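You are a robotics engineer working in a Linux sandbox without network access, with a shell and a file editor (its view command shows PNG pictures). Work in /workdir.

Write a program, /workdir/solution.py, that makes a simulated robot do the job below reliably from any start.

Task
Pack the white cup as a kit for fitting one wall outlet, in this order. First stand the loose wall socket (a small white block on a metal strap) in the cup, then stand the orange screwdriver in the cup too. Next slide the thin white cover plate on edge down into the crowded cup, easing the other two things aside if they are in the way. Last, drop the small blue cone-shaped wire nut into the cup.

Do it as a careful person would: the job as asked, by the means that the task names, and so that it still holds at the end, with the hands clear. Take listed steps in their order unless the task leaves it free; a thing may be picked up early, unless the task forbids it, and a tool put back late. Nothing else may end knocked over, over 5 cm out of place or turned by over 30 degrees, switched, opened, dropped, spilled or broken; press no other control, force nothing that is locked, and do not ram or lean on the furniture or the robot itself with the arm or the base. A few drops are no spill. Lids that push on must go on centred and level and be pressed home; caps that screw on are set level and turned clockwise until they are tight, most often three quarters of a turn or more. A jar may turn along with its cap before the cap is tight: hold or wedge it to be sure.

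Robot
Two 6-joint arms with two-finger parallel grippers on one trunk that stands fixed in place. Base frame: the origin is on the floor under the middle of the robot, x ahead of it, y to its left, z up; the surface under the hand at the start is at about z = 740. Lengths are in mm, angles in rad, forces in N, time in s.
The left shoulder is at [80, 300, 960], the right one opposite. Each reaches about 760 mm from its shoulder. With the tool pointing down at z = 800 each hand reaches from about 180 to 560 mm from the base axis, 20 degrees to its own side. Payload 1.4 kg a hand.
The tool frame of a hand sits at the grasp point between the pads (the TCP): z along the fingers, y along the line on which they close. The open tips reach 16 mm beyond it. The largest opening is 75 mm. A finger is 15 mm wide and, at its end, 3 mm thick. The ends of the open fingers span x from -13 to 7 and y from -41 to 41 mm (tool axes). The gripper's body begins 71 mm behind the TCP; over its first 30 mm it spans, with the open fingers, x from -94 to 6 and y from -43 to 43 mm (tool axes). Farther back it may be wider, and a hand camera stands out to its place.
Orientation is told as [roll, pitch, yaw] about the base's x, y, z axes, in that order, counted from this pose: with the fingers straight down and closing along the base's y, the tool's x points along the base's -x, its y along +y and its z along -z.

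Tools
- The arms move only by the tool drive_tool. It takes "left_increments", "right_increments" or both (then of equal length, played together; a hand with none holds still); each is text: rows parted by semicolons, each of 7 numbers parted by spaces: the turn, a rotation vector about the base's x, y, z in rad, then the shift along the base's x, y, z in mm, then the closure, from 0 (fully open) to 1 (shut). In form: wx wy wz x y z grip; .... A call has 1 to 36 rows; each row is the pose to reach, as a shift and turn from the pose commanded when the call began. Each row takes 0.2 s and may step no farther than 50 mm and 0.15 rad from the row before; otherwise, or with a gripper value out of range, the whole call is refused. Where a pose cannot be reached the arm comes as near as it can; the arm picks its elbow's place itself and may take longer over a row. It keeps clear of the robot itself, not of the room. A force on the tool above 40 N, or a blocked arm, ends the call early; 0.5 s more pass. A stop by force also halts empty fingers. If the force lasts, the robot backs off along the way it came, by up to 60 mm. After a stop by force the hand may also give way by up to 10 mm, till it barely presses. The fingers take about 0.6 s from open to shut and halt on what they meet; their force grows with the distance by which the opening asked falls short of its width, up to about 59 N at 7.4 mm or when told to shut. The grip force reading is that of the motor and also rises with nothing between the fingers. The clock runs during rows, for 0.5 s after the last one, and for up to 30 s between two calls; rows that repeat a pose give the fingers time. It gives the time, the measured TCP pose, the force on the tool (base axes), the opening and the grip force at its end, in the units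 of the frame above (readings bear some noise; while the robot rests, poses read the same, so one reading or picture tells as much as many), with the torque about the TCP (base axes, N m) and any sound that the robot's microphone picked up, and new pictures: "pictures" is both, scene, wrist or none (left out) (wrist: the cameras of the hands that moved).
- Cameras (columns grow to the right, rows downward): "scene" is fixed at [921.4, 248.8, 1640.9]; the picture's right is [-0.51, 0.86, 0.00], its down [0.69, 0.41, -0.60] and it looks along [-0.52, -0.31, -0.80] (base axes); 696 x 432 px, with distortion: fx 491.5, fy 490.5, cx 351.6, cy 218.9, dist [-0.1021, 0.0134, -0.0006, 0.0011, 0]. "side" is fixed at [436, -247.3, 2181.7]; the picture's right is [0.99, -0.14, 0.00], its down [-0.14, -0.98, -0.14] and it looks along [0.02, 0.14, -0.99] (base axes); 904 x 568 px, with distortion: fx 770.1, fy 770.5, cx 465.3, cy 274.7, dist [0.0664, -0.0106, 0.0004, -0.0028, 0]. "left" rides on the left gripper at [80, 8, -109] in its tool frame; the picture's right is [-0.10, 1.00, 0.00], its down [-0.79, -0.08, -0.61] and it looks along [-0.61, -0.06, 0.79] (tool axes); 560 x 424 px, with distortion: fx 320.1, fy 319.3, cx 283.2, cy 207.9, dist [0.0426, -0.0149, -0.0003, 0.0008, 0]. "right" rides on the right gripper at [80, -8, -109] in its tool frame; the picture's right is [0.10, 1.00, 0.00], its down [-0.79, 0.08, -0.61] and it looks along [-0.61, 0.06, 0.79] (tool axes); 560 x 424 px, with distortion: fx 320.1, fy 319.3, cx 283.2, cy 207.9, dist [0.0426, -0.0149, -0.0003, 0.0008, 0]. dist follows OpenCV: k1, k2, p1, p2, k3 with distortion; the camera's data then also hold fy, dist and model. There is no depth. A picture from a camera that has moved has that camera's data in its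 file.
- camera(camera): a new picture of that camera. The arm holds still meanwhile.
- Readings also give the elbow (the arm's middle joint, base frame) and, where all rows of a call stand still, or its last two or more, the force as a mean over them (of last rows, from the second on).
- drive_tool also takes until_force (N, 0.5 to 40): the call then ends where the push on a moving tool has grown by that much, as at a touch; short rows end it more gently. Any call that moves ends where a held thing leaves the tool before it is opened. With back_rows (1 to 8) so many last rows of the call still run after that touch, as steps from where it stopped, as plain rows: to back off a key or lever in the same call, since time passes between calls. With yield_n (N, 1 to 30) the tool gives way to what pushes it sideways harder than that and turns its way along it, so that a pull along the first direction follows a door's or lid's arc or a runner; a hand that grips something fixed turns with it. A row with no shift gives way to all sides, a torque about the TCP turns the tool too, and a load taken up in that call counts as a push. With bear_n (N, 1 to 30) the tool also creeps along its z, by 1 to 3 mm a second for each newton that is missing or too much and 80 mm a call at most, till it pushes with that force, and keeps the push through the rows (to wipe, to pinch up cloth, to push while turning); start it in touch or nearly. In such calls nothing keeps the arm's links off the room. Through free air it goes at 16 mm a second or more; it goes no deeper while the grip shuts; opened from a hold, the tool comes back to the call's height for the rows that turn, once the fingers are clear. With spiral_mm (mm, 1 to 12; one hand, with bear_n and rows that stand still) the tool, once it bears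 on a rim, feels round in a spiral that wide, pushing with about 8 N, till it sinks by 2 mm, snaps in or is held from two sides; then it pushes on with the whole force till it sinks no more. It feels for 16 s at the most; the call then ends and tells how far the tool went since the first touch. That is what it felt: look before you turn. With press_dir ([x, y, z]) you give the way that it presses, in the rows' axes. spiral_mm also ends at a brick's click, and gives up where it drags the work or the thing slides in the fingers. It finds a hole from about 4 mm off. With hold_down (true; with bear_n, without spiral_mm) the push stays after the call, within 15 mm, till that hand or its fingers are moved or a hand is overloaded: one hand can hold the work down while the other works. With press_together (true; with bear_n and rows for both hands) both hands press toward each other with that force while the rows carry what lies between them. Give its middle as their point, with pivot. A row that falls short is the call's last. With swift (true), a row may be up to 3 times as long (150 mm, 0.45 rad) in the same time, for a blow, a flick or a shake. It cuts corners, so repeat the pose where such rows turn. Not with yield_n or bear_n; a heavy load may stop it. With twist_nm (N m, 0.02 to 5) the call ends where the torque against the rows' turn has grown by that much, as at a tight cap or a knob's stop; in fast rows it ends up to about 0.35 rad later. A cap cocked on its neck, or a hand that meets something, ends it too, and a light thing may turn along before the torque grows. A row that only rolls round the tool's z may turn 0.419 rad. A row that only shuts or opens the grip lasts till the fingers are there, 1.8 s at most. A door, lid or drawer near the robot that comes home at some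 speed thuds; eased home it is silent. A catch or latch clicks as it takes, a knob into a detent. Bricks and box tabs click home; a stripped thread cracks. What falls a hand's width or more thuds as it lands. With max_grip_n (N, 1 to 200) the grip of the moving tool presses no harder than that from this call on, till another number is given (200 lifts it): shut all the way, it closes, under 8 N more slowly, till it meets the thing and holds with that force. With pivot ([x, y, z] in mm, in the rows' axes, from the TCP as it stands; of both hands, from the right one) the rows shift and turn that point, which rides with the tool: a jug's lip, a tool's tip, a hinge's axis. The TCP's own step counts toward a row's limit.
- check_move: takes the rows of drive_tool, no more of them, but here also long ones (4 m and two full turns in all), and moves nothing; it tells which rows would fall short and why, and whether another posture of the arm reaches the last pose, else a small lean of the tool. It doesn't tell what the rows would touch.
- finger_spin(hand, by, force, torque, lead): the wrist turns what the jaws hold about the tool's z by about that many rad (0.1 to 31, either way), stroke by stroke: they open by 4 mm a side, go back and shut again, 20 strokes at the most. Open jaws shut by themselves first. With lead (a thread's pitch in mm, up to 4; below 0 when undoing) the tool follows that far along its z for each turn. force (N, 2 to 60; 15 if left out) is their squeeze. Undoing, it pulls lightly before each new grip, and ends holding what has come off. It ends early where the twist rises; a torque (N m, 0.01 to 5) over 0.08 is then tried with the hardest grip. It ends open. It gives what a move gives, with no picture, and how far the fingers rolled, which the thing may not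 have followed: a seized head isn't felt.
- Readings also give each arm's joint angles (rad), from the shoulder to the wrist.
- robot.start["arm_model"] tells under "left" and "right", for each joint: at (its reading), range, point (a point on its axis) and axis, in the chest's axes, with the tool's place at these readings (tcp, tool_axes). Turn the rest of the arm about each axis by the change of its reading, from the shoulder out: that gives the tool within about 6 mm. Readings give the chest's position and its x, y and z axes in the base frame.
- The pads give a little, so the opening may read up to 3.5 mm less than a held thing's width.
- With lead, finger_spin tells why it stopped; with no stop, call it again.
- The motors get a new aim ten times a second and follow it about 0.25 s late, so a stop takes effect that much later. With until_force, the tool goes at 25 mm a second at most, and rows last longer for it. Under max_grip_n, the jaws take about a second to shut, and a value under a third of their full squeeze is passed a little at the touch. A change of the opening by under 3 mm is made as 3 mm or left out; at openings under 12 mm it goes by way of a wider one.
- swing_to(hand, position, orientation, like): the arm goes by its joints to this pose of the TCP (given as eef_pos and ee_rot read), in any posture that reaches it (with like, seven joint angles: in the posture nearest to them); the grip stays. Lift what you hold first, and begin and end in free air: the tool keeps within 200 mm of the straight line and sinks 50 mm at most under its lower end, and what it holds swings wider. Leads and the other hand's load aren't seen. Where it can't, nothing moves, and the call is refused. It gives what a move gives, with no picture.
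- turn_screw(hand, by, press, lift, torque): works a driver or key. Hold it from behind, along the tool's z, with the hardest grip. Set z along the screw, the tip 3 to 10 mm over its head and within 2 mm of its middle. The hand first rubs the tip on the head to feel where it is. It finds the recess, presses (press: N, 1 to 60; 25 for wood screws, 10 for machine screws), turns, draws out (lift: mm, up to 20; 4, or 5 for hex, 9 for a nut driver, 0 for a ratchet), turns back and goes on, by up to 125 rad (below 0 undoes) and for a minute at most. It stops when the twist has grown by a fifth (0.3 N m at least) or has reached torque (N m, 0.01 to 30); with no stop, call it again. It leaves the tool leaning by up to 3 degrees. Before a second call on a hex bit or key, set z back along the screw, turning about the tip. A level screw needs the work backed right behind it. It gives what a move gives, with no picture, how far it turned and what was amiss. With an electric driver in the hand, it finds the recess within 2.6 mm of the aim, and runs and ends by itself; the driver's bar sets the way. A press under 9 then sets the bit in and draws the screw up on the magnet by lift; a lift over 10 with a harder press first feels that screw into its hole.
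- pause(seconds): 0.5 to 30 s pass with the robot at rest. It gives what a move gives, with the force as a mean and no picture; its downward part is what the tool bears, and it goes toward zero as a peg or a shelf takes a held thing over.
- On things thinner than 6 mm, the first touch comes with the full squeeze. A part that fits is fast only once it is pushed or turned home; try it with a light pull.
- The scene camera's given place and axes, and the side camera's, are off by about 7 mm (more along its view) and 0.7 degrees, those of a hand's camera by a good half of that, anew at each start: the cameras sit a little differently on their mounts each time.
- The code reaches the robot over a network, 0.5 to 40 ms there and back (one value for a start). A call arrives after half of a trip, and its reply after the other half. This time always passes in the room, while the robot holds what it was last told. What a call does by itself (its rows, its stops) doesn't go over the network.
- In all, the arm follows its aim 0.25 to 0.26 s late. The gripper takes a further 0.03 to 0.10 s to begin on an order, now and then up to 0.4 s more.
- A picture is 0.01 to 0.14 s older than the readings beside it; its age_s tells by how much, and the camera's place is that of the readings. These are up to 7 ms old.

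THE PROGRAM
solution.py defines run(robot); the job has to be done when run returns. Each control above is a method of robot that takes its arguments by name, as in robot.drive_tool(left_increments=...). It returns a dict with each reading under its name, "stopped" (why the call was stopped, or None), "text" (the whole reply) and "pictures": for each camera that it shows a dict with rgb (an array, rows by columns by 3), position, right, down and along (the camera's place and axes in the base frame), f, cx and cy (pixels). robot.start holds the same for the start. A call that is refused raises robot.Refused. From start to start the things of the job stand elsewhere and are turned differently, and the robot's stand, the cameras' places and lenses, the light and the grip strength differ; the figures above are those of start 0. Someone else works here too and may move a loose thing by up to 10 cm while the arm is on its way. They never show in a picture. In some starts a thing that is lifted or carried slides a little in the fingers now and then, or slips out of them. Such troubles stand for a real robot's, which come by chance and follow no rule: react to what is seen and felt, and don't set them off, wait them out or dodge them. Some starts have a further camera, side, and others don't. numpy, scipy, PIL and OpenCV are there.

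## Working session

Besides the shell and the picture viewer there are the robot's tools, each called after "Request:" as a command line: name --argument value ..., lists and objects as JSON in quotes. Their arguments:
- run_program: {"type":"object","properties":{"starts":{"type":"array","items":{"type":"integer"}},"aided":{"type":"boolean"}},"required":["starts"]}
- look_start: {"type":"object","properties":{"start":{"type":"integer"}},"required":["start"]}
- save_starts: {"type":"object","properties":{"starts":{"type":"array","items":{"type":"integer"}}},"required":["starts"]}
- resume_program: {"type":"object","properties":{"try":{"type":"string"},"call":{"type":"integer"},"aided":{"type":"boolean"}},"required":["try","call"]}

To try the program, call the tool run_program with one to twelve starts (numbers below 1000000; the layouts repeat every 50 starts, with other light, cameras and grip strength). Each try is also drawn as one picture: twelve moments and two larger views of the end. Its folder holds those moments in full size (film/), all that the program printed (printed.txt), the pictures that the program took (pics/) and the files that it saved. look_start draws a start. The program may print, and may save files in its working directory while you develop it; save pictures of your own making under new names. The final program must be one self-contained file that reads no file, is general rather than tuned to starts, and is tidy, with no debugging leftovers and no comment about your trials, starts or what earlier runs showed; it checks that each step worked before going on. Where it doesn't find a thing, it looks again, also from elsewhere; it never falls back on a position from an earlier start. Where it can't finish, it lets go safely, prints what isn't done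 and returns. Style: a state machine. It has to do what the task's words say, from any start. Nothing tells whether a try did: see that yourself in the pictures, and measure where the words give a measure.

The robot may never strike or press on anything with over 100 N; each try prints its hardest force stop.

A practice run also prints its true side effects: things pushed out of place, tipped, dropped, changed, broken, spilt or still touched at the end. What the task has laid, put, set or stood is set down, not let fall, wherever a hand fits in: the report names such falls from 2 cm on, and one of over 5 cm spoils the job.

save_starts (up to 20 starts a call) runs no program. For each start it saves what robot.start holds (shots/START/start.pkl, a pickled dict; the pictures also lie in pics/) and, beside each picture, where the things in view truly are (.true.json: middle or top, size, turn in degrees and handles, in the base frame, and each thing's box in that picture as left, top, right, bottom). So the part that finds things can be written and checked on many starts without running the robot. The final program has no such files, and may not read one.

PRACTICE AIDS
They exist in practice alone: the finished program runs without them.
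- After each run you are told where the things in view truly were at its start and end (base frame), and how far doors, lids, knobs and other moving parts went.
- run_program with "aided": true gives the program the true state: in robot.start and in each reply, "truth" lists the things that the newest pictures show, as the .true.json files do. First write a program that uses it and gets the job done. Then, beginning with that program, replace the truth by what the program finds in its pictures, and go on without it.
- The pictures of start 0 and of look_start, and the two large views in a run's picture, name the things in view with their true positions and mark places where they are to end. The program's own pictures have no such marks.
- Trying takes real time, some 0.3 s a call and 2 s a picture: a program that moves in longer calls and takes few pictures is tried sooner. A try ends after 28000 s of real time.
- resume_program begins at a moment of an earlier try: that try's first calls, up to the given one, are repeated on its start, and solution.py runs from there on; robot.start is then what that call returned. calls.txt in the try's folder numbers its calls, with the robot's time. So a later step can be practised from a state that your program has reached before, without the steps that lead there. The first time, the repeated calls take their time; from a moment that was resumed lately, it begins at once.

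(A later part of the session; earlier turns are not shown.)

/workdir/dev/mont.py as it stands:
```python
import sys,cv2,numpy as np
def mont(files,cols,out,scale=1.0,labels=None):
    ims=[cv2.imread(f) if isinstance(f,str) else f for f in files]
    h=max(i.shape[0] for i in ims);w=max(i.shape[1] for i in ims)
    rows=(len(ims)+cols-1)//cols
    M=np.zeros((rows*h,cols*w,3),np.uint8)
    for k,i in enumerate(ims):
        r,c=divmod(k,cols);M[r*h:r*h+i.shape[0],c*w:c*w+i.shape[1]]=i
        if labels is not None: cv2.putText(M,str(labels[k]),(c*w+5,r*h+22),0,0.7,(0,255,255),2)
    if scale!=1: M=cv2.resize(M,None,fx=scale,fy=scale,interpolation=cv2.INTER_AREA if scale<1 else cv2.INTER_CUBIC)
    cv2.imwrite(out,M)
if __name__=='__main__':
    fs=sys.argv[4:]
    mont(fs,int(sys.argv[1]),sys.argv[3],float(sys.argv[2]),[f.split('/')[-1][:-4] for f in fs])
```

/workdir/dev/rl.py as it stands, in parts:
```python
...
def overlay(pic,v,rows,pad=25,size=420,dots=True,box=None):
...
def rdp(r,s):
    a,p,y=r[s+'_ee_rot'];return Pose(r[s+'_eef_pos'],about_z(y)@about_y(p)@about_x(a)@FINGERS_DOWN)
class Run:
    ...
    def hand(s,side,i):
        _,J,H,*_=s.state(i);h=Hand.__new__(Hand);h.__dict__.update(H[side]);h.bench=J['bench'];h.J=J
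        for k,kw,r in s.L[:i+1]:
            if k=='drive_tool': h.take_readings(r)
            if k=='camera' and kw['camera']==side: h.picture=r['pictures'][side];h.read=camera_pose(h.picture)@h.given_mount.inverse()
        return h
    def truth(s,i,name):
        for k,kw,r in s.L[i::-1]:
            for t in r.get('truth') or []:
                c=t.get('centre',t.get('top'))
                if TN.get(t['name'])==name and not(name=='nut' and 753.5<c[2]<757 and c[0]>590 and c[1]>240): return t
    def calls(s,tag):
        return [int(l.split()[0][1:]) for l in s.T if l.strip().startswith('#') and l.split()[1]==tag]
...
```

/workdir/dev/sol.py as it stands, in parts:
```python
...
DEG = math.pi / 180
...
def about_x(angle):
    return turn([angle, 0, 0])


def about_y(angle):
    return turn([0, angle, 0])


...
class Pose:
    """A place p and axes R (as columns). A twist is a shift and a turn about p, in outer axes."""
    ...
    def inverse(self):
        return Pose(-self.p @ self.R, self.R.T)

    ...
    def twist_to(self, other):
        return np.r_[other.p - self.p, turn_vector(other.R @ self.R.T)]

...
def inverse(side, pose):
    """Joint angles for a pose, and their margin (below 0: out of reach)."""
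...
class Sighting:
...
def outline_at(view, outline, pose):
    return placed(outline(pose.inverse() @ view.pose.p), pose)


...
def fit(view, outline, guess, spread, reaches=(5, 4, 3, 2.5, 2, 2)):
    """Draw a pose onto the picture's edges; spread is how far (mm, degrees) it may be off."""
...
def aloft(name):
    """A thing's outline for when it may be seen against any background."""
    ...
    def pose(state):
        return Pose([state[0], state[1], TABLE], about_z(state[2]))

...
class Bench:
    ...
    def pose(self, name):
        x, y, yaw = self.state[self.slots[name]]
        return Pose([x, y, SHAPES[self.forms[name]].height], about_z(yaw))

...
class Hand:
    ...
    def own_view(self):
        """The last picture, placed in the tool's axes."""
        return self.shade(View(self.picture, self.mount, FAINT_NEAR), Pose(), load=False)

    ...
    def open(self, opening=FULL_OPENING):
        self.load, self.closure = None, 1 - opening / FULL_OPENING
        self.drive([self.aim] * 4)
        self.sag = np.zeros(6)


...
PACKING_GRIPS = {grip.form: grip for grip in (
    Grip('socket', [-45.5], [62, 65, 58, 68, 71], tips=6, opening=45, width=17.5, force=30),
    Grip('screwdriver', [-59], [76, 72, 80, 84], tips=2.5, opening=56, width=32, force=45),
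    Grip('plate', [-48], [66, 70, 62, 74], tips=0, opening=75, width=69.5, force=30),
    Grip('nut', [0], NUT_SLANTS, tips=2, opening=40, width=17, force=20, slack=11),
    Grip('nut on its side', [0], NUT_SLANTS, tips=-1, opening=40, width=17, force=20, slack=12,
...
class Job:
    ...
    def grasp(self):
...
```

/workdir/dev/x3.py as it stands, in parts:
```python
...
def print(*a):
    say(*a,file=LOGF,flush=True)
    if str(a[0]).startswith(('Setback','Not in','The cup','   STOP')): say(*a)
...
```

```bash
cd /workdir; cat > /tmp/t.py <<'E'
exec(open('/workdir/dev/rl.py').read())
R=Run('062_start7441');ims=[]
for l in R.T:
    if ' meet ' in l or 'gripped' in l: pass
for i,est,sl in zip(R.calls('meet')[:2],([31.4,-0.7,90.5],[46.3,-6,64.1]),(81.2,71.4)):
    h=R.hand('left',i);v=h.own_view()
    grip=PACKING_GRIPS['screwdriver'];grasp=Pose(R=about_x(math.pi))@Pose([-62,0,-4],grip.grasps[0].R)
    g=Pose(est,(about_y((sl-76)*DEG)@grasp.inverse().R))
    s=fit(v,aloft('screwdriver'),g,(4,2,4,2,6,2));print(s.score,s.pose.p)
    ims.append(overlay(h.picture,v,outline_at(v,aloft('screwdriver'),s.pose),size=500))
    print(h.given_mount.twist_to(h.mount), len(h.mount_errors))
mont(ims,2,'/tmp/a.png')
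for j in range(84,100):
    k,kw,r=R.L[j]
    if k!='drive_tool': continue
    t=R.truth(j,'screwdriver');L=rdp(r,'left');Rr=rdp(r,'right')
    print(j,'L',L.p,r['left_opening'],r['left_ft_force'],'R',Rr.p,'c',t['centre'],t['handles'][0],'inL',L.inverse()@np.array(t['handles'][0]))
print(L.R,r['left_joint angles'],r['right_joint angles'])
E
python3 /tmp/t.py; grep -h -A1 " meet " runs/0[3-6]*/trace.txt | grep gripped | awk '{print $3}' | sort -n | tr '\n' ' '
```

```text
0.4229753851566118 [30.4 -0.9 92.7]
[ 0.8 -3.5 -2.1 -0.   0.   0. ] 4
0.5520784338207719 [45.6 -6.1 65.8]
[ 0.8 -3.5 -2.1 -0.   0.   0. ] 4
84 L [ 346.9   73.4 1010.7] 75.0 [-0.8, 0.3, -3.3] R [371.4 -14.7 997.7] c [381.0, -10.0, 988.0] [335.0, -11.0, 1022.0] inL [-30.1  -0.1  80.5]
86 L [ 332.7   23.3 1017. ] 75.0 [-1.1, 3.2, -3.8] R [371.3 -14.6 997.5] c [381.0, -10.0, 988.0] [335.0, -11.0, 1021.0] inL [-7.1  4.3 33.6]
87 L [ 333.9   22.9 1022.6] 75.0 [-0.9, 0.5, -3.2] R [371.3 -14.6 997.5] c [381.0, -10.0, 988.0] [335.0, -11.0, 1021.0] inL [-4.6 -0.9 33.6]
88 L [ 334.5   22.5 1020.9] 75.0 [-1.3, 0.8, 1.6] R [371.3 -14.6 997.5] c [381.0, -10.0, 988.0] [335.0, -11.0, 1021.0] inL [-6.1  0.1 32.9]
89 L [ 333.9   22.8 1019.1] 75.0 [0.1, 0.9, 2.3] R [371.2 -14.6 997.4] c [381.0, -10.0, 988.0] [335.0, -11.0, 1021.0] inL [-6.8  1.9 33.1]
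90 L [ 334.    22.8 1021.2] 75.0 [2.4, 0.7, 1.0] R [371.2 -14.6 997.4] c [381.0, -10.0, 988.0] [335.0, -11.0, 1021.0] inL [-5.5  0.1 33.4]
92 L [ 326.7  -25.1 1019. ] 75.0 [-2.6, 2.6, 0.4] R [371.1 -14.5 997.3] c [381.0, -10.0, 988.0] [335.0, -11.0, 1021.0] inL [  6.    6.6 -13.9]
93 L [ 328.6  -26.5 1019.8] 75.0 [-3.5, 2.4, 0.2] R [371.1 -14.6 996.9] c [381.0, -10.0, 988.0] [335.0, -11.0, 1021.0] inL [  5.1   4.8 -15.3]
94 L [ 328.1  -26.5 1024.5] 75.0 [1.7, 0.0, -3.4] R [371.1 -14.6 996.9] c [381.0, -10.0, 988.0] [335.0, -11.0, 1021.0] inL [  8.2   1.3 -15.2]
95 L [ 327.8  -27.2 1022.8] 75.0 [0.2, 0.6, 1.5] R [371.1 -14.6 996.9] c [380.0, -10.0, 988.0] [335.0, -11.0, 1021.0] inL [  7.5   2.9 -15.9]
96 L [ 327.4  -26.7 1020.6] 75.0 [0.7, 0.5, 2.2] R [371.1 -14.6 996.8] c [380.0, -10.0, 988.0] [335.0, -11.0, 1021.0] inL [  6.5   4.9 -15.4]
97 L [ 328.5  -26.6 1019.9] 27.0 [-0.8, -0.2, 0.3] R [372.  -15.8 996.2] c [382.0, -12.0, 987.0] [336.0, -12.0, 1020.0] inL [  6.5   4.7 -14.3]
98 L [ 327.1  -27.  1016.4] 74.7 [0.8, 1.2, 0.8] R [373.  -16.  996.5] c [383.0, -12.0, 988.0] [337.0, -12.0, 1021.0] inL [  5.6   9.6 -14.8]
99 L [ 325.3   44.8 1024.1] 74.7 [1.8, -2.6, 0.1] R [372.9 -15.9 996.4] c [383.0, -12.0, 988.0] [337.0, -12.0, 1021.0] inL [ 8.7  4.9 57.2]
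[[ 0.8  0.6  0. ]
 [ 0.  -0.  -1. ]
 [-0.6  0.8 -0. ]] [0.382, -0.18, 0.0, 2.669, -0.85, 0.415, -0.962] [0.4, 0.173, 0.0, 2.505, -1.054, 0.386, -1.037]
26.4 26.4 26.4 26.4 26.6 26.8 26.8 26.8 26.8 26.8 27.0 27.0 27.0 29.7 29.9 30.0 30.2 30.2 30.2 30.2 30.3 30.4 30.4 30.7 30.7 30.8 30.8 30.9 30.9 31.0 31.2 31.2 31.2 31.2 31.2 31.2 31.2 31.3 31.3 31.4 31.4 31.5 31.5 31.5 31.5 31.5 31.5 31.5 31.5 31.5 31.6 31.6 31.6 31.6 31.6 31.6 31.6 31.6 31.7 31.7 31.7 31.7 31.7 31.7 31.7 31.7 31.7 31.7 31.7 31.8 31.8 31.9 31.9 31.9 31.9 31.9 31.9 32.0 32.1 32.3 32.5 
```

View /tmp/a.png

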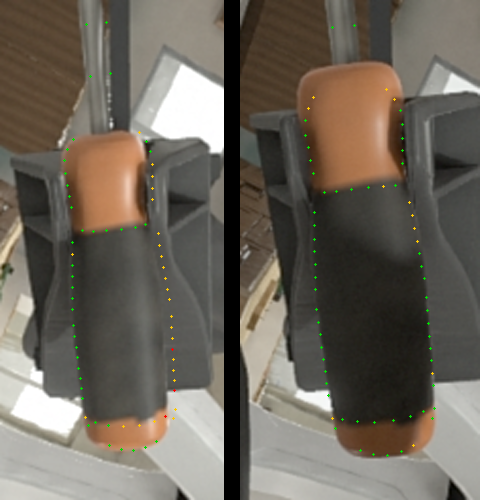

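```bash
cd /workdir; cat > solution.py <<'E'
def run(robot):
    def say(r):
        print(r['left_eef_pos'],r['left_opening'],[(t['name'][:8],t.get('centre',t.get('top')),t['yaw'],t.get('tilt')) for t in r.get('truth') or [] if 'recept' in t['name'] or 'brush' in t['name']])
    for o in (21.5,25,30):
        say(robot.drive_tool(left_increments='; '.join(['0 0 0 0 0 0 %.4f'%(1-o/75)]*4)))
    robot.camera(camera='right');robot.camera(camera='left')
E
```

```text
(no output)
```

Request:
resume_program --try "061_start7276" --call 48 --aided true

```text
start 7276: the program ran to its end; ended at 96 s after 5 calls; force stops 0; side effects: none; picture: runs/067_start7276/film.png
truly, at the start (base frame, mm): unfitted wall receptacle middle [450.0, 314.0, 752.0], turned 120.0 degrees; cross screwdriver middle [421.0, -300.0, 755.0], turned -138.0 degrees; outlet cover plate middle [419.0, -84.0, 743.0], turned 177.0 degrees; wire nut middle [428.0, 121.0, 752.0], turned -19.0 degrees; pendulum lock middle [589.0, -390.0, 787.0], turned to -0.0 degrees (shut 0.0, open 44.0); laser level switch middle [624.0, -389.0, 841.0], turned to -0.0 degrees (shut 0.0, open 44.0); flagging tape middle [544.0, -140.0, 755.0], turned -90.0 degrees; laser level middle [630.0, -400.0, 787.0], turned -75.0 degrees; stud finder middle [470.0, -580.0, 756.0], turned 70.0 degrees; stud finder switch middle [455.0, -620.0, 778.0], turned to -0.0 degrees (shut 0.0, open 44.0); wire nut middle [704.0, 374.0, 755.0], turned -97.0 degrees; wire nut middle [732.0, 342.0, 755.0], turned -87.0 degrees; wire nut middle [704.0, 469.0, 755.0], turned -180.0 degrees; electrical box middle [630.0, -580.0, 775.0], turned -40.0 degrees; wire nut middle [732.0, 438.0, 755.0], turned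 -175.0 degrees; wire nut middle [760.0, 311.0, 755.0], turned -171.0 degrees
truly, at the end (base frame, mm): unfitted wall receptacle middle [693.0, -47.0, 795.0], turned -123.0 degrees; wash cup top [675.0, -35.0, 744.0], turned 159.0 degrees; cross screwdriver middle [421.0, -300.0, 755.0], turned -138.0 degrees; outlet cover plate middle [419.0, -84.0, 743.0], turned 177.0 degrees; wire nut middle [428.0, 121.0, 752.0], turned -19.0 degrees; brush cup middle [675.0, -35.0, 795.0], turned 159.0 degrees; voltage pen switch middle [809.0, -27.0, 767.0], turned to -0.0 degrees (shut 0.0, open 44.0); voltage pen middle [863.0, -18.0, 751.0], turned 10.0 degrees; flagging tape middle [544.0, -140.0, 755.0], turned -90.0 degrees; water jug middle [905.0, -209.0, 869.0], turned -60.0 degrees; water jug cap middle [900.0, -200.0, 993.0], turned -60.0 degrees; print button middle [950.0, 95.0, 792.0], slid to -0.0 (shut 0.0, open 3.0); label dial middle [950.0, 168.0, 800.0], turned to 0.0 degrees (shut 0.0, open 120.0); laser level switch middle [624.0, -389.0, 841.0], turned to -0.0 degrees (shut 0.0, open 44.0); pendulum lock middle [589.0, -390.0, 787.0], turned to -0.0 degrees (shut 0.0, open 44.0); label printer middle [990.0, 102.0, 765.0], turned -90.0 degrees
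truly, parts that move: pendulum lock turns from 0 (shut) to 44 (open) degrees: -0 at the start, -0 to -0 on the way, -0 at the end; laser level switch turns from 0 (shut) to 44 (open) degrees: -0 at the start, -0 to -0 on the way, -0 at the end; stud finder switch turns from 0 (shut) to 44 (open) degrees: -0 at the start, -0 to -0 on the way, -0 at the end; voltage pen switch turns from 0 (shut) to 44 (open) degrees: -0 at the start, -0 to -0 on the way, -0 at the end; print button slides from 0 (shut) to 3 (open) mm: -0 at the start, -0 to -0 on the way, -0 at the end; label dial turns from 0 (shut) to 120 (open) degrees: 0 at the start, 0 to 0 on the way, 0 at the end
[686.1, -54.7, 859.7] 21.7 [('unfitted', [693.0, -47.0, 795.0], -123.0, 85), ('brush cu', [675.0, -35.0, 795.0], 159.0, 0)]
[686.7, -54.8, 860.1] 24.7 [('unfitted', [693.0, -47.0, 795.0], -123.0, 85), ('brush cu', [675.0, -35.0, 795.0], 159.0, 0)]
[686.6, -55.1, 860.1] 29.6 [('unfitted', [693.0, -47.0, 795.0], -123.0, 85), ('brush cu', [675.0, -35.0, 795.0], 159.0, 0)]
```

```bash
cd /workdir; cp dev/final_057.py solution.py; wc -l dev/src/*; cat dev/ed.py; cat dev/src/01_*
```

```text
  213 dev/src/01_geometry.py
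  225 dev/src/02_shapes.py
  434 dev/src/03_vision.py
   98 dev/src/04_bench.py
  194 dev/src/05_hand.py
  307 dev/src/06_plan.py
  675 dev/src/07_job.py
 2146 total
def sub(f,a,b,n=1):
    s=open('/workdir/dev/src/'+f).read();assert s.count(a)>=1,(f,a);assert n==0 or s.count(a)==n,(f,a,s.count(a));open('/workdir/dev/src/'+f,'w').write(s.replace(a,b))
def between(f,a,b,new):
    s=open('/workdir/dev/src/'+f).read();i=s.index(a);j=s.index(b,i) if b else len(s);open('/workdir/dev/src/'+f,'w').write(s[:i]+new+s[j:])
G,S,V,B,H,P,J='01_geometry.py 02_shapes.py 03_vision.py 04_bench.py 05_hand.py 06_plan.py 07_job.py'.split()
"""Pack a cup with a wall socket, a screwdriver, a cover plate and a wire nut.

Things are found by fitting their outlines to the camera pictures. Each fit also refines a model of
the arms' own errors, so that the hands go where the things truly are. The left hand packs the cup
while the right hand's camera checks its load from the side. A thing that the left hand can't take
as it lies is first handed over, or shifted on the table. The socket stands against the cup's far
wall, the screwdriver leans across in front of it, the plate goes down before both, and the nut
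drops in last. The job is a state machine (class Job). Lengths are in mm, angles in rad.
"""
import contextlib
import copy
import itertools
import math

import cv2
import numpy as np

TABLE = 740.0
RIM = TABLE + 110.0
FLOOR = TABLE + 4.0
UP = np.array([0.0, 0.0, 1.0])
DEG = math.pi / 180
SIDES = {'left': 1, 'right': -1}


class Trouble(Exception):
    """A step did not work."""
    weight = 1


class Unreachable(Trouble):
    """An arm could not take a pose."""


class Blocked(Trouble):
    """A thing did not go down into the cup, and each try may push the cup a little."""
    weight = 3


class Missing(Trouble):
    """A search of the whole bench did not find a thing."""
    weight = 5


# ------------------------------------------------------------------------------------ geometry

def turn(vector):
    return cv2.Rodrigues(np.array(vector, float))[0]


def turn_vector(rotation):
    return cv2.Rodrigues(np.array(rotation, float))[0].ravel()


def about_x(angle):
    return turn([angle, 0, 0])


def about_y(angle):
    return turn([0, angle, 0])


def about_z(angle):
    return turn([0, 0, angle])


def norm(vector):
    return float(np.linalg.norm(vector))


def heading(angle):
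    return np.array([math.cos(angle), math.sin(angle), 0.0])


def bearing(vector):
    return math.atan2(vector[1], vector[0])


def lattice(xs, ys, zs):
    return np.array(list(itertools.product(xs, ys, zs)), float)


def skew(v):
    return np.array([[0, -v[2], v[1]], [v[2], 0, -v[0]], [-v[1], v[0], 0]])


class Pose:
    """A place p and axes R (as columns). A twist is a shift and a turn about p, in outer axes."""

    def __init__(self, p=(0, 0, 0), R=np.eye(3)):
        self.p = np.array(p, float)
        self.R = np.array(R, float)

    def __matmul__(self, other):
        if isinstance(other, Pose):
            return Pose(self.p + self.R @ other.p, self.R @ other.R)
        return np.asarray(other, float) @ self.R.T + self.p

    def __add__(self, shift):
        return Pose(self.p + shift, self.R)

    def __sub__(self, shift):
        return Pose(self.p - shift, self.R)

    def inverse(self):
        return Pose(-self.p @ self.R, self.R.T)

    def twisted(self, twist):
        return Pose(self.p + twist[:3], turn(twist[3:]) @ self.R)

    def twist_to(self, other):
        return np.r_[other.p - self.p, turn_vector(other.R @ self.R.T)]

    def turned_about(self, point, rotation):
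        return Pose(point + rotation @ (self.p - point), rotation @ self.R)


def line(start, end, step, angle):
    """Even steps from one pose to another, none over this length and angle."""
    twist = start.twist_to(end)
    count = max(1, math.ceil(max(norm(twist[:3]) / step, norm(twist[3:]) / angle)))
    return [start.twisted(twist * k / count) for k in range(1, count + 1)]


def carry_twist(origin, point):
    """The matrix that restates a twist about origin as one about point."""
    matrix = np.eye(6)
    matrix[:3, 3:] = -skew(point - origin)
    return matrix


HALF_TURN = Pose(R=about_z(math.pi))
FINGERS_DOWN = np.diag([-1.0, 1.0, -1.0])


def tool_axes(yaw, pitch=0.0):
    """Fingers that close level, pitched from straight down toward the heading yaw."""
    return about_z(yaw) @ about_y(-pitch) @ FINGERS_DOWN


# ---------------------------------------------------------------------------------- kinematics

JOINT_RANGE = np.array([[-2.583, 3.019], [-1.536, 2.059], [0.035, 3.054],
                        [-1.536, 1.536], [0.035, 3.107], [-2.059, 2.059]])
UPPER_ARM = 264.0
FOREARM = math.hypot(245, 60)
FOREARM_BEND = math.atan2(60, 245)
SQUARE_POSTURE = np.array([0, 0, math.pi / 2, 0, math.pi / 2, 0])
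SQUARE_AXES = np.array([[0.0, 0, 1], [0, 1, 0], [-1, 0, 0]])


def shoulder(side):
    return np.array([60.0, 300.0 * SIDES[side], 919.0])


def outward(side, point):
    """The heading from an arm's first joint to a point."""
    return bearing(point - shoulder(side))


def forward(side, joints):
    """The tool's pose at these joint angles, with each joint's place and axis."""
    s = SIDES[side]
    points = np.array([[60, 0, 919], [80, 0, 960], [80, 0, 1224], [325, 0, 1284], [399, 0, 1284],
                       [434.3, 0, 1284], [565.3, 0, 1240]]) + [0, 300 * s, 0]
    axes = np.array([[0, 0, -s], [0, 1, 0], [0, 1, 0], [0, 1, 0], [0, 0, -s], [-s, 0, 0]], float)
    tool = SQUARE_AXES
    for i, change in enumerate(joints - SQUARE_POSTURE):
        rotation = turn(axes[i] * change)
        points[i + 1:] = (points[i + 1:] - points[i]) @ rotation.T + points[i]
        axes[i + 1:] = axes[i + 1:] @ rotation.T
        tool = rotation @ tool
    return Pose(points[6], tool), points[:6], axes


def joint_margin(joints):
    """The joints' least distance from a limit. The straight arm is one too, for it sways there."""
    return min(1 - math.cos(joints[2] - FOREARM_BEND), (joints - JOINT_RANGE[:, 0]).min(),
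               (JOINT_RANGE[:, 1] - joints).min())


def inverse(side, pose):
    """Joint angles for a pose, and their margin (below 0: out of reach)."""
    s = SIDES[side]
    wrist = pose @ [-44, 0, -166.3] - shoulder(side)
    azimuth = bearing(wrist)
    local = about_z(-azimuth) @ pose.R
    pitch = math.atan2(-local[2, 2], local[0, 2])
    yaw = math.asin(max(-1.0, min(1.0, local[1, 2])))
    out = math.hypot(wrist[0], wrist[1]) - 20 - 74 * math.cos(pitch)
    up = wrist[2] - 41 + 74 * math.sin(pitch)
    cosine = (out * out + up * up - UPPER_ARM ** 2 - FOREARM ** 2) / (2 * UPPER_ARM * FOREARM)
    elbow = math.acos(max(-1.0, min(1.0, cosine)))
    lift = math.atan2(up, out) + math.atan2(FOREARM * math.sin(elbow),
                                            UPPER_ARM + FOREARM * math.cos(elbow))
    bend = math.remainder(pitch + lift - elbow - FOREARM_BEND, 2 * math.pi)
    rest = (about_y(pitch) @ about_z(yaw) @ SQUARE_AXES).T @ local
    joints = np.array([-s * azimuth, math.pi / 2 - lift, elbow + FOREARM_BEND, bend,
                       math.pi / 2 - s * yaw, -s * bearing(rest[:, 0])])
    return joints, min(1 - cosine, joint_margin(joints))


def jacobian(tool, points, axes):
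    return np.vstack([np.cross(axes, tool.p - points).T, axes.T])


def droop(tool, points, axes):
    """How far each joint gives under the arm's weight, up to a common factor."""
    weights = [((points[1] + points[2]) / 2, 1.2), ((points[2] + points[3]) / 2, 1.0),
               (points[4], 0.45), (points[5], 0.35), (tool @ [-20, 0, -70], 0.7)]
    torques = [sum(np.cross(at - points[j], -UP * mass) for at, mass in weights[j - 1:]) @ axes[j]
               for j in range(1, 6)]
    return np.r_[0, torques] * [0, 1, 1, 4, 4, 4] * 0.00981 * DEG
```

```bash
cd /workdir; cat dev/src/07_*| head -420
```

```text
# ----------------------------------------------------------------------------------------- job

ORDER = ('socket', 'screwdriver', 'plate', 'nut')
PATIENCE = 18           # how many setbacks the job may have
MAX_STEPS = 300

# Places of a thing's foot in the cup's axes, with y toward the side that the screwdriver's handle
# is to lean to, and the least and most lean toward x that a thing has on its way in.
HOVER = {'socket': (3, 0, 128), 'screwdriver': (-18, 0, 128), 'plate': (-24, 0, 128),
         'nut': (-12, -14, 145)}
LEANS = {'socket': (1, 4), 'screwdriver': (-1, 9), 'plate': (-4, 2)}
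HANDLE_BEARING = 72 * DEG


class Job:
    """The state machine. Each state is a method that returns the next state."""

    def __init__(self, robot):
        self.robot, self.bench = robot, Bench()
        self.hands = {side: Hand(robot, side, self.bench) for side in SIDES}
        self.left, self.right = self.hands['left'], self.hands['right']
        self.todo = list(ORDER)
        self.setbacks = 0
        self.hints = {}             # where the fixed cameras last showed each thing, best first
        self.near_edge = BENCH[1, 0]    # the table reaches at least this far toward the robot
        self.facing = 0.0           # the heading of the cup's x
        self.side = 1               # 1 if the cup's y is to the left, -1 if to the right
        self.packed = {}            # how the things stand in the cup, in its axes
        self.cup_is_fresh = False   # whether it was found anew since the load was taken
        self.pick = self.spot = None
        self.misses = 0             # how often in a row the fingers have closed amiss
        self.lost_at = np.zeros(3)  # where a hand on its way to a grasp last saw nothing

    def run(self):
        state = self.begin
        for _ in range(MAX_STEPS):
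            try:
                state = state()
            except (Trouble, self.robot.Refused) as trouble:
                print('Setback:', trouble)
                self.setbacks += getattr(trouble, 'weight', 1)
                state = self.recover if self.setbacks <= PATIENCE else None
            if not state:
                break
        self.finish()

    @property
    def name(self):
        return self.todo[0]

    # --- getting about

    def blocks(self, but=None):
        """The obstacles, leaving one thing out."""
        blocks = [CHEST, *SHOULDERS] + [thing_block(self.bench.forms[name], self.bench.pose(name))
                                        for name in self.bench.known if name != but]
        for name, pose in self.bench.clutter.items():
            blocks += [Block(pose, *part[:3], TABLE + part[3]) for part in CLUTTER[name].bulk]
        if 'screwdriver' in self.packed:
            neck, butt = self.cup_frame() @ self.packed['screwdriver'] @ [[-5, 0, 0], [-102, 0, 0]]
            blocks.append(Block(Pose((neck + butt) / 2, about_z(bearing(butt - neck))),
                                norm((butt - neck)[:2]) / 2, 0, 18, butt[2] + 8))
        return blocks

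    def travel(self, hand, goal, blocks=()):
        hand.trail = []
        hand.follow(route(hand, goal, self.blocks() + list(blocks)))

    def rest(self, hand, blocks=()):
        if norm(hand.pose.p - resting_pose(hand.side).p) > 25:
            self.travel(hand, resting_pose(hand.side), blocks)

    def alone(self, hand):
        """Clear the other arm out of a hand's way."""
        self.rest(self.right if hand is self.left else self.left)
        return hand

    # --- finding things

    def sightings(self, view, name, window=BENCH, expected=None):
        """What a picture shows of a thing, best first. After a setback it may have fallen over."""
        forms = FORMS[name] if self.setbacks and name == self.name else FORMS[name][:1]
        believed = self.bench.forms[name]
        found = [seen for form in forms
                 for seen in find(view, form, window, expected if form == believed else None)]
        return sorted(found, key=lambda seen: -seen.score - 0.05 * (seen.form == believed))

    def survey(self):
        """Look at the whole bench with the fixed cameras."""
        held = [hand.load.name for hand in self.hands.values() if hand.load]
        sightings = {name: [] for name in ['cup'] + self.todo if name not in held}
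        for hand in self.hands.values():
            self.rest(hand)
        for camera in sorted(set(self.robot.start['pictures']) - set(SIDES)):
            picture = self.robot.camera(camera=camera)['pictures'][camera]
            view = View(picture, camera_pose(picture))
            for name, found in sightings.items():
                for seen in self.sightings(view, name):
                    seen.pose.p = view.on_level(view.project(seen.pose.p), SHAPES[seen.form].height)
                    found.append(seen)
            for name in set(CLUTTER) - set(self.bench.clutter):
                self.note_clutter(view, name)
        for name, found in sightings.items():
            hints = self.hints[name] = []
            for seen in sorted(found, key=lambda seen: -seen.score):
                if (seen.score > SHAPES[seen.form].proof - 0.08
                        and all(norm(seen.pose.p - other.pose.p) > 60 for other in hints)):
                    hints.append(seen)
            if hints and (name not in self.bench.known
                          or norm(hints[0].pose.p - self.bench.pose(name).p) > 45):
                self.believe(name, hints[0])

    def believe(self, name, hint):
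        self.bench.put(name, hint.pose, form=hint.form)

    def note_clutter(self, view, name):
        seen = find_clutter(view, name)
        if seen:
            self.bench.clutter[name] = seen.pose

    def sight(self, hand, name, radius, hidden=lambda view: view):
        """Find a thing in a hand's last picture, within a radius of where it is thought to be."""
        view, expected = hidden(hand.view()), self.bench.pose(name)
        if name != 'cup' and self.name != ORDER[0]:
            view.blind(self.cup_frame() @ MOUTH)
        window = np.array([expected.p[:2] - radius, expected.p[:2] + radius])
        for seen in self.sightings(view, name, window, expected)[:2]:
            from_tool = hand.pose.inverse() @ seen.pose
            proof = SHAPES[seen.form].proof - 0.1 * (norm(seen.pose.p - expected.p) < 15)
            if seen.score > proof and self.bench.observe(name, seen, hand.side, hand.read):
                if name != 'cup':
                    self.near_edge = min(self.near_edge,
                                         footprint(seen.form, self.bench.pose(name))[:, 0].min())
                return hand.pose @ from_tool
        return None

    def look(self, hand, name, radius=140):
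        """Take a picture and find a thing in it, and also whatever else it shows well."""
        hand.shoot()
        seen = self.sight(hand, name, radius)
        if seen:
            view = hand.view()
            for other in sorted(self.bench.known - {name}):
                if view.shows(self.extent(other)).mean() > 0.85:
                    self.sight(hand, other, 40)
            for other in CLUTTER:
                self.note_clutter(view, other)
        return seen is not None

    def extent(self, name, border=0):
        """Points that a picture should show of a thing."""
        length, width, _ = SHAPES[name].half + border
        points = lattice((-length, 0, length), (-width, 0, width), (0,))
        if name == 'cup':
            points = np.vstack([CUP_RIM[40::4, :3], lattice((-30, 30), (-30, 30), (-60,))])
        return self.bench.pose(name) @ points

    def visit(self, hand, name):
        """Look for a thing where it is thought to be, from up to two places."""
        slopes = (30, 40, 50, 60) if name == 'cup' else (40, 50, 60, 72, 85)
        tried = []
        for pose in viewpoints(hand, self.extent(name, 35), self.blocks(), 225, slopes):
            if all(norm(pose.p - other.p) > 70 for other in tried):
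                self.travel(hand, pose)
                if self.look(hand, name):
                    return True
                tried.append(pose)
            if len(tried) == 2:
                break
        return False

    def looker(self, name):
        far_right = self.bench.pose(name).p[1] < (0 if name == 'screwdriver' else -130)
        return self.alone(self.right if far_right and name != 'cup' else self.left)

    def sweep(self, name):
        """Search the bench with the hands' cameras, part by part."""
        for x, y in ((440, 100), (440, 380), (600, 240), (440, -200), (560, -50)):
            hand = self.alone(self.left if y > 0 else self.right)
            part = lattice((-100, 0, 100), (-130, 0, 130), (0,)) + [x, y, TABLE]
            for pose in itertools.islice(viewpoints(hand, part, self.blocks(), 330, (45, 60)), 1):
                self.travel(hand, pose)
                hand.shoot()
                for seen in self.sightings(hand.view(), name)[:1]:
                    if seen.score > SHAPES[seen.form].proof - 0.08:
                        yield seen

    def seek(self, name):
        """Get a close sighting: where the thing was, where the fixed cameras hint, or anywhere."""
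        if name in self.bench.known and self.visit(self.looker(name), name):
            return
        self.survey()
        for hint in itertools.chain(self.hints[name][:3], self.sweep(name)):
            self.believe(name, hint)
            if self.visit(self.looker(name), name):
                return
        self.bench.known.discard(name)
        raise Missing(f'the {name} was not found')

    def left_arm(self):
        """The room that the left arm takes up."""
        tool = self.left.pose.p
        return Block(Pose((tool + shoulder('left')) / 2, about_z(outward('left', tool))),
                     norm((tool - shoulder('left'))[:2]) / 2, 0, 70, 1400)

    def take_post(self):
        """Bring the right hand's camera to where it sees the cup and what is over it, sidelong."""
        frame, arm = self.cup_frame(), self.left_arm()
        points = frame @ np.vstack([lattice((-40, 40), (-40, 40), (0, 106)),
                                    lattice((-15,), (-30, 30), (150, 190, 235))])
        self.right.closure = 0.0
        for pose in viewpoints(self.right, points, self.blocks() + [arm], 260, (15, 25),
                               self.facing + np.array([60, 65, 55, 50, 70, 45, 40, 80]) * DEG):
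            self.travel(self.right, pose, [arm])
            return

    def cup_view(self, hand, cup):
        """A hand's last picture in the cup's axes, given where that picture shows the cup."""
        tool = self.cup_frame().inverse() @ (hand.pose - (cup.p - self.bench.pose('cup').p))
        return hand.shade(View(hand.picture, tool @ hand.mount), tool)

    def watch(self):
        """With the right hand's camera, find the cup, and how the left hand's load stands to it."""
        left, right, load = self.left, self.right, self.left.load
        right.shoot()
        cup = self.sight(right, 'cup', 130, lambda view: left.shade(view, left.pose))
        if cup and load and load.name != 'nut':
            tool = self.cup_frame().inverse() @ left.pose
            view = left.shade(self.cup_view(right, cup), tool, load=False)
            seen = find_held(view, load.name, tool, load.pose)
            self.trace('watch', left, seen, tool)
            if seen.score > 0.22:
                load.pose = tool.inverse() @ seen.pose
        return cup is not None

    def trace(self, *args):
        pass

    # --- states: fetching

    def begin(self):
        self.survey()
        for name in self.bench.known - {'cup'}:
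            self.near_edge = min(self.near_edge,
                                 footprint(name, self.bench.pose(name))[:, 0].min() + 20)
        return self.find_cup

    def find_cup(self):
        """Find the cup with the left hand, and let the right hand's camera learn where that is."""
        self.seek('cup')
        if self.name == ORDER[0]:
            self.facing = outward('left', self.bench.pose('cup').p)
            self.side = max((1, -1), key=self.room_for_handle)
        self.take_post()
        self.watch()
        return self.inspect if self.name in self.packed else self.locate

    def follow_cup(self):
        """Find the cup again without the left hand's camera, which its load blinds."""
        before = self.bench.pose('cup').p
        self.survey()
        for hint in self.hints['cup'][:2]:
            unmoved = norm(hint.pose.p - before) < 30
            self.bench.put('cup', Pose(before) if unmoved else hint.pose, 4.0 if unmoved else 20.0)
            self.take_post()
            if self.watch() or unmoved:
                self.cup_is_fresh = True
                return self.carry
        self.bench.put('cup', Pose(before))
        raise Missing('the cup was not found')

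    def room_for_handle(self, side):
        """How far the screwdriver's handle would be from the things that are picked up after it."""
        handle = self.cup_frame() @ (80 * heading(side * HANDLE_BEARING))
        return min([150] + [norm(self.bench.pose(name).p - handle)
                            for name in self.bench.known & {'plate', 'nut'}])

    def packing_grip(self):
        """The grip for the next thing, with the slants at which the arm can put it in the cup."""
        name, frame = self.name, self.cup_frame()

        def reach(grasp):
            return min(inverse('left', frame @ stood(name, UP * z, (lean, 0)) @ grasp)[1]
                       for z in (0, 150) for lean in LEANS[name]) / MIN_MARGIN

        if name == 'nut':
            return PACKING_GRIPS[self.bench.forms[name]]
        return PACKING_GRIPS[name].narrowed(reach)

    def locate(self):
        self.cup_is_fresh = False
        self.seek(self.name)
        return self.choose

    def choose(self):
        """Take the thing for packing if the left hand can; else hand it over or shift it first."""
        name, form = self.name, self.bench.forms[self.name]
        grip, pose, blocks = self.packing_grip(), self.bench.pose(name), self.blocks(but=name)

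        def shifted(first_grip):
            return plan_shift(self.hands, first_grip, grip, pose, blocks, self.near_edge)

        options = []
        if grip.form == form:
            options += [(pick.worth + 0.4, pick, None)
                        for pick in picks([self.left], grip, pose, blocks)[:1]]
        if name == 'screwdriver':
            options += [(pick.worth + 0.3, pick, None)
                        for pick in picks([self.right], SHIFTING_GRIPS[form], pose, blocks)[:1]]
        if not any(worth > 0.95 for worth, _, _ in options):
            options.append(shifted(SHIFTING_GRIPS[form]))
        if grip.form == form and not any(worth > 0.3 for worth, _, _ in options):
            options.append(shifted(PACKING_GRIPS[form]))
        worth, self.pick, self.spot = max(options, key=lambda option: option[0])
        self.trace('choose', worth)
        if not self.pick:
            raise Trouble(f'no hand can get at the {name}')
        return self.approach

    def thing(self):
        """The thing's pose as last seen, turned the way round that the pick has it."""
        return min(ways_round(self.pick.grip.form, self.bench.pose(self.name)),
                   key=lambda pose: norm(self.pick.thing.twist_to(pose)[3:]))

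    def as_planned(self, shift, angle):
        """Whether the thing, as last seen, lies within so much of how the pick has it."""
        moved = self.pick.thing.twist_to(self.thing())
        return (self.bench.forms[self.name] == self.pick.grip.form
                and norm(moved[:3]) < shift and norm(moved[3:]) < angle)

    def sighted(self, seen):
        """Have a thing sought that is not seen, unless a search has just found it in this place."""
        if not seen:
            before, self.lost_at = self.lost_at, self.bench.pose(self.name).p
            if norm(self.lost_at - before) > 12:
                raise Trouble(f'the {self.name} is not seen where it was')
        return seen

    def approach(self):
        """Bring the open fingers over the thing, making sure that it is still there."""
        hand = self.alone(self.hands[self.pick.side])
        hand.closure = 1 - self.pick.grip.opening / FULL_OPENING
        self.travel(hand, self.thing() @ self.pick.grasp + LIFT)
        if not self.pick.grip.roll:
            self.sighted(self.look(hand, self.name))
        return self.grasp if self.as_planned(12, 8 * DEG) else self.choose

    def line_up(self, hand, height):
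        """Hover over the grasp, and give the thing's pose as the hand's camera sees it from there.

        The dark back of a fallen socket is lost in the hand's shadow, so its last sighting stands.
        """
        hand.settle(self.thing() @ self.pick.grasp + UP * height, 2.0, step=10)
        if self.pick.grip.roll:
            return self.thing()
        hand.shoot()
        seen = self.sighted(self.sight(hand, self.name, 20))
        if not self.as_planned(25, 20 * DEG):
            raise Trouble(f'the {self.name} has moved')
        thing = self.thing()
        if not seen or self.name == 'nut':
            return thing
        twists = [thing.twist_to(pose) for pose in ways_round(self.pick.grip.form, seen)]
        nearest = min(twists, key=lambda twist: norm(twist[3:]))
        return thing.twisted(nearest * [1, 1, 0.6, 0.4, 0.4, 1])

    def span_plate(self, hand, tool):
        """Get the fingers down beside the plate: one slides up to its edge, then the other sinks.

        If the first one sticks on the table, it is tried a little higher.
        """
        finger = max((1, -1), key=lambda finger: straddle_ease(
            hand, tool, finger, self.pick.grip, self.blocks(but='plate')))
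        across = finger * tool.R[:, 1]
        for height in (0, 2, 4):
            hand.settle(straddle(tool, finger, 6, 10), 2.0, step=5)
            hand.move(straddle(tool, finger, 6, height), step=3)
            for out in (-5, -8, -11):
                hand.move(straddle(tool, finger, out, height - 0.5), step=3)
                self.trace('at grasp', hand, straddle(tool, finger, 0, 0))
                if (hand.pose.p - straddle(tool, finger, -0.5, 0).p) @ across < 0:
                    hand.move(*(tool + across * out + UP * up for up in (1, -4)), step=3)
                    return
        hand.move(tool + LIFT)
        raise Trouble('the fingers did not get round the plate')

    def grasp(self):
        hand, name, grip = self.hands[self.pick.side], self.name, self.pick.grip
        thing = self.line_up(hand, 20 if name == 'plate' else 32)
        tool = thing @ self.pick.grasp - UP * (0, 1.5, 3, -1.5)[self.misses % 4]
        self.bench.loosen(name, 15.0)
        if name == 'plate':
            self.span_plate(hand, tool)
        else:
            hand.settle(tool + UP * 10, 1.2, step=8)
            hand.move(tool, step=4)
        self.trace('at grasp', hand, tool)
        hand.grip(grip.force)
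        self.trace('gripped', hand)
        self.misses = 0 if grip.holds(hand) else self.misses + 1
        if self.misses:
            hand.open(grip.opening)
            hand.move(tool + LIFT)
            raise Trouble(f'the fingers did not close on the {name} as they should')
        held = hand.pose.inverse() @ thing
        held.p[1] = 0
        hand.load = Load(name, held, hand.opening)
        self.bench.known.discard(name)
        hand.move(tool + UP * 25, tool + LIFT)
        if self.spot:
            return self.shift
        return self.carry if hand is self.left else self.hand_over

    def put_down(self, hand, spot, opening):
        name, tool = hand.load.name, spot @ hand.load.pose.inverse()
        self.travel(hand, tool + LIFT)
        hand.settle(tool + UP * 14, 2.0)
        hand.move(tool - UP * 3, step=4)
```

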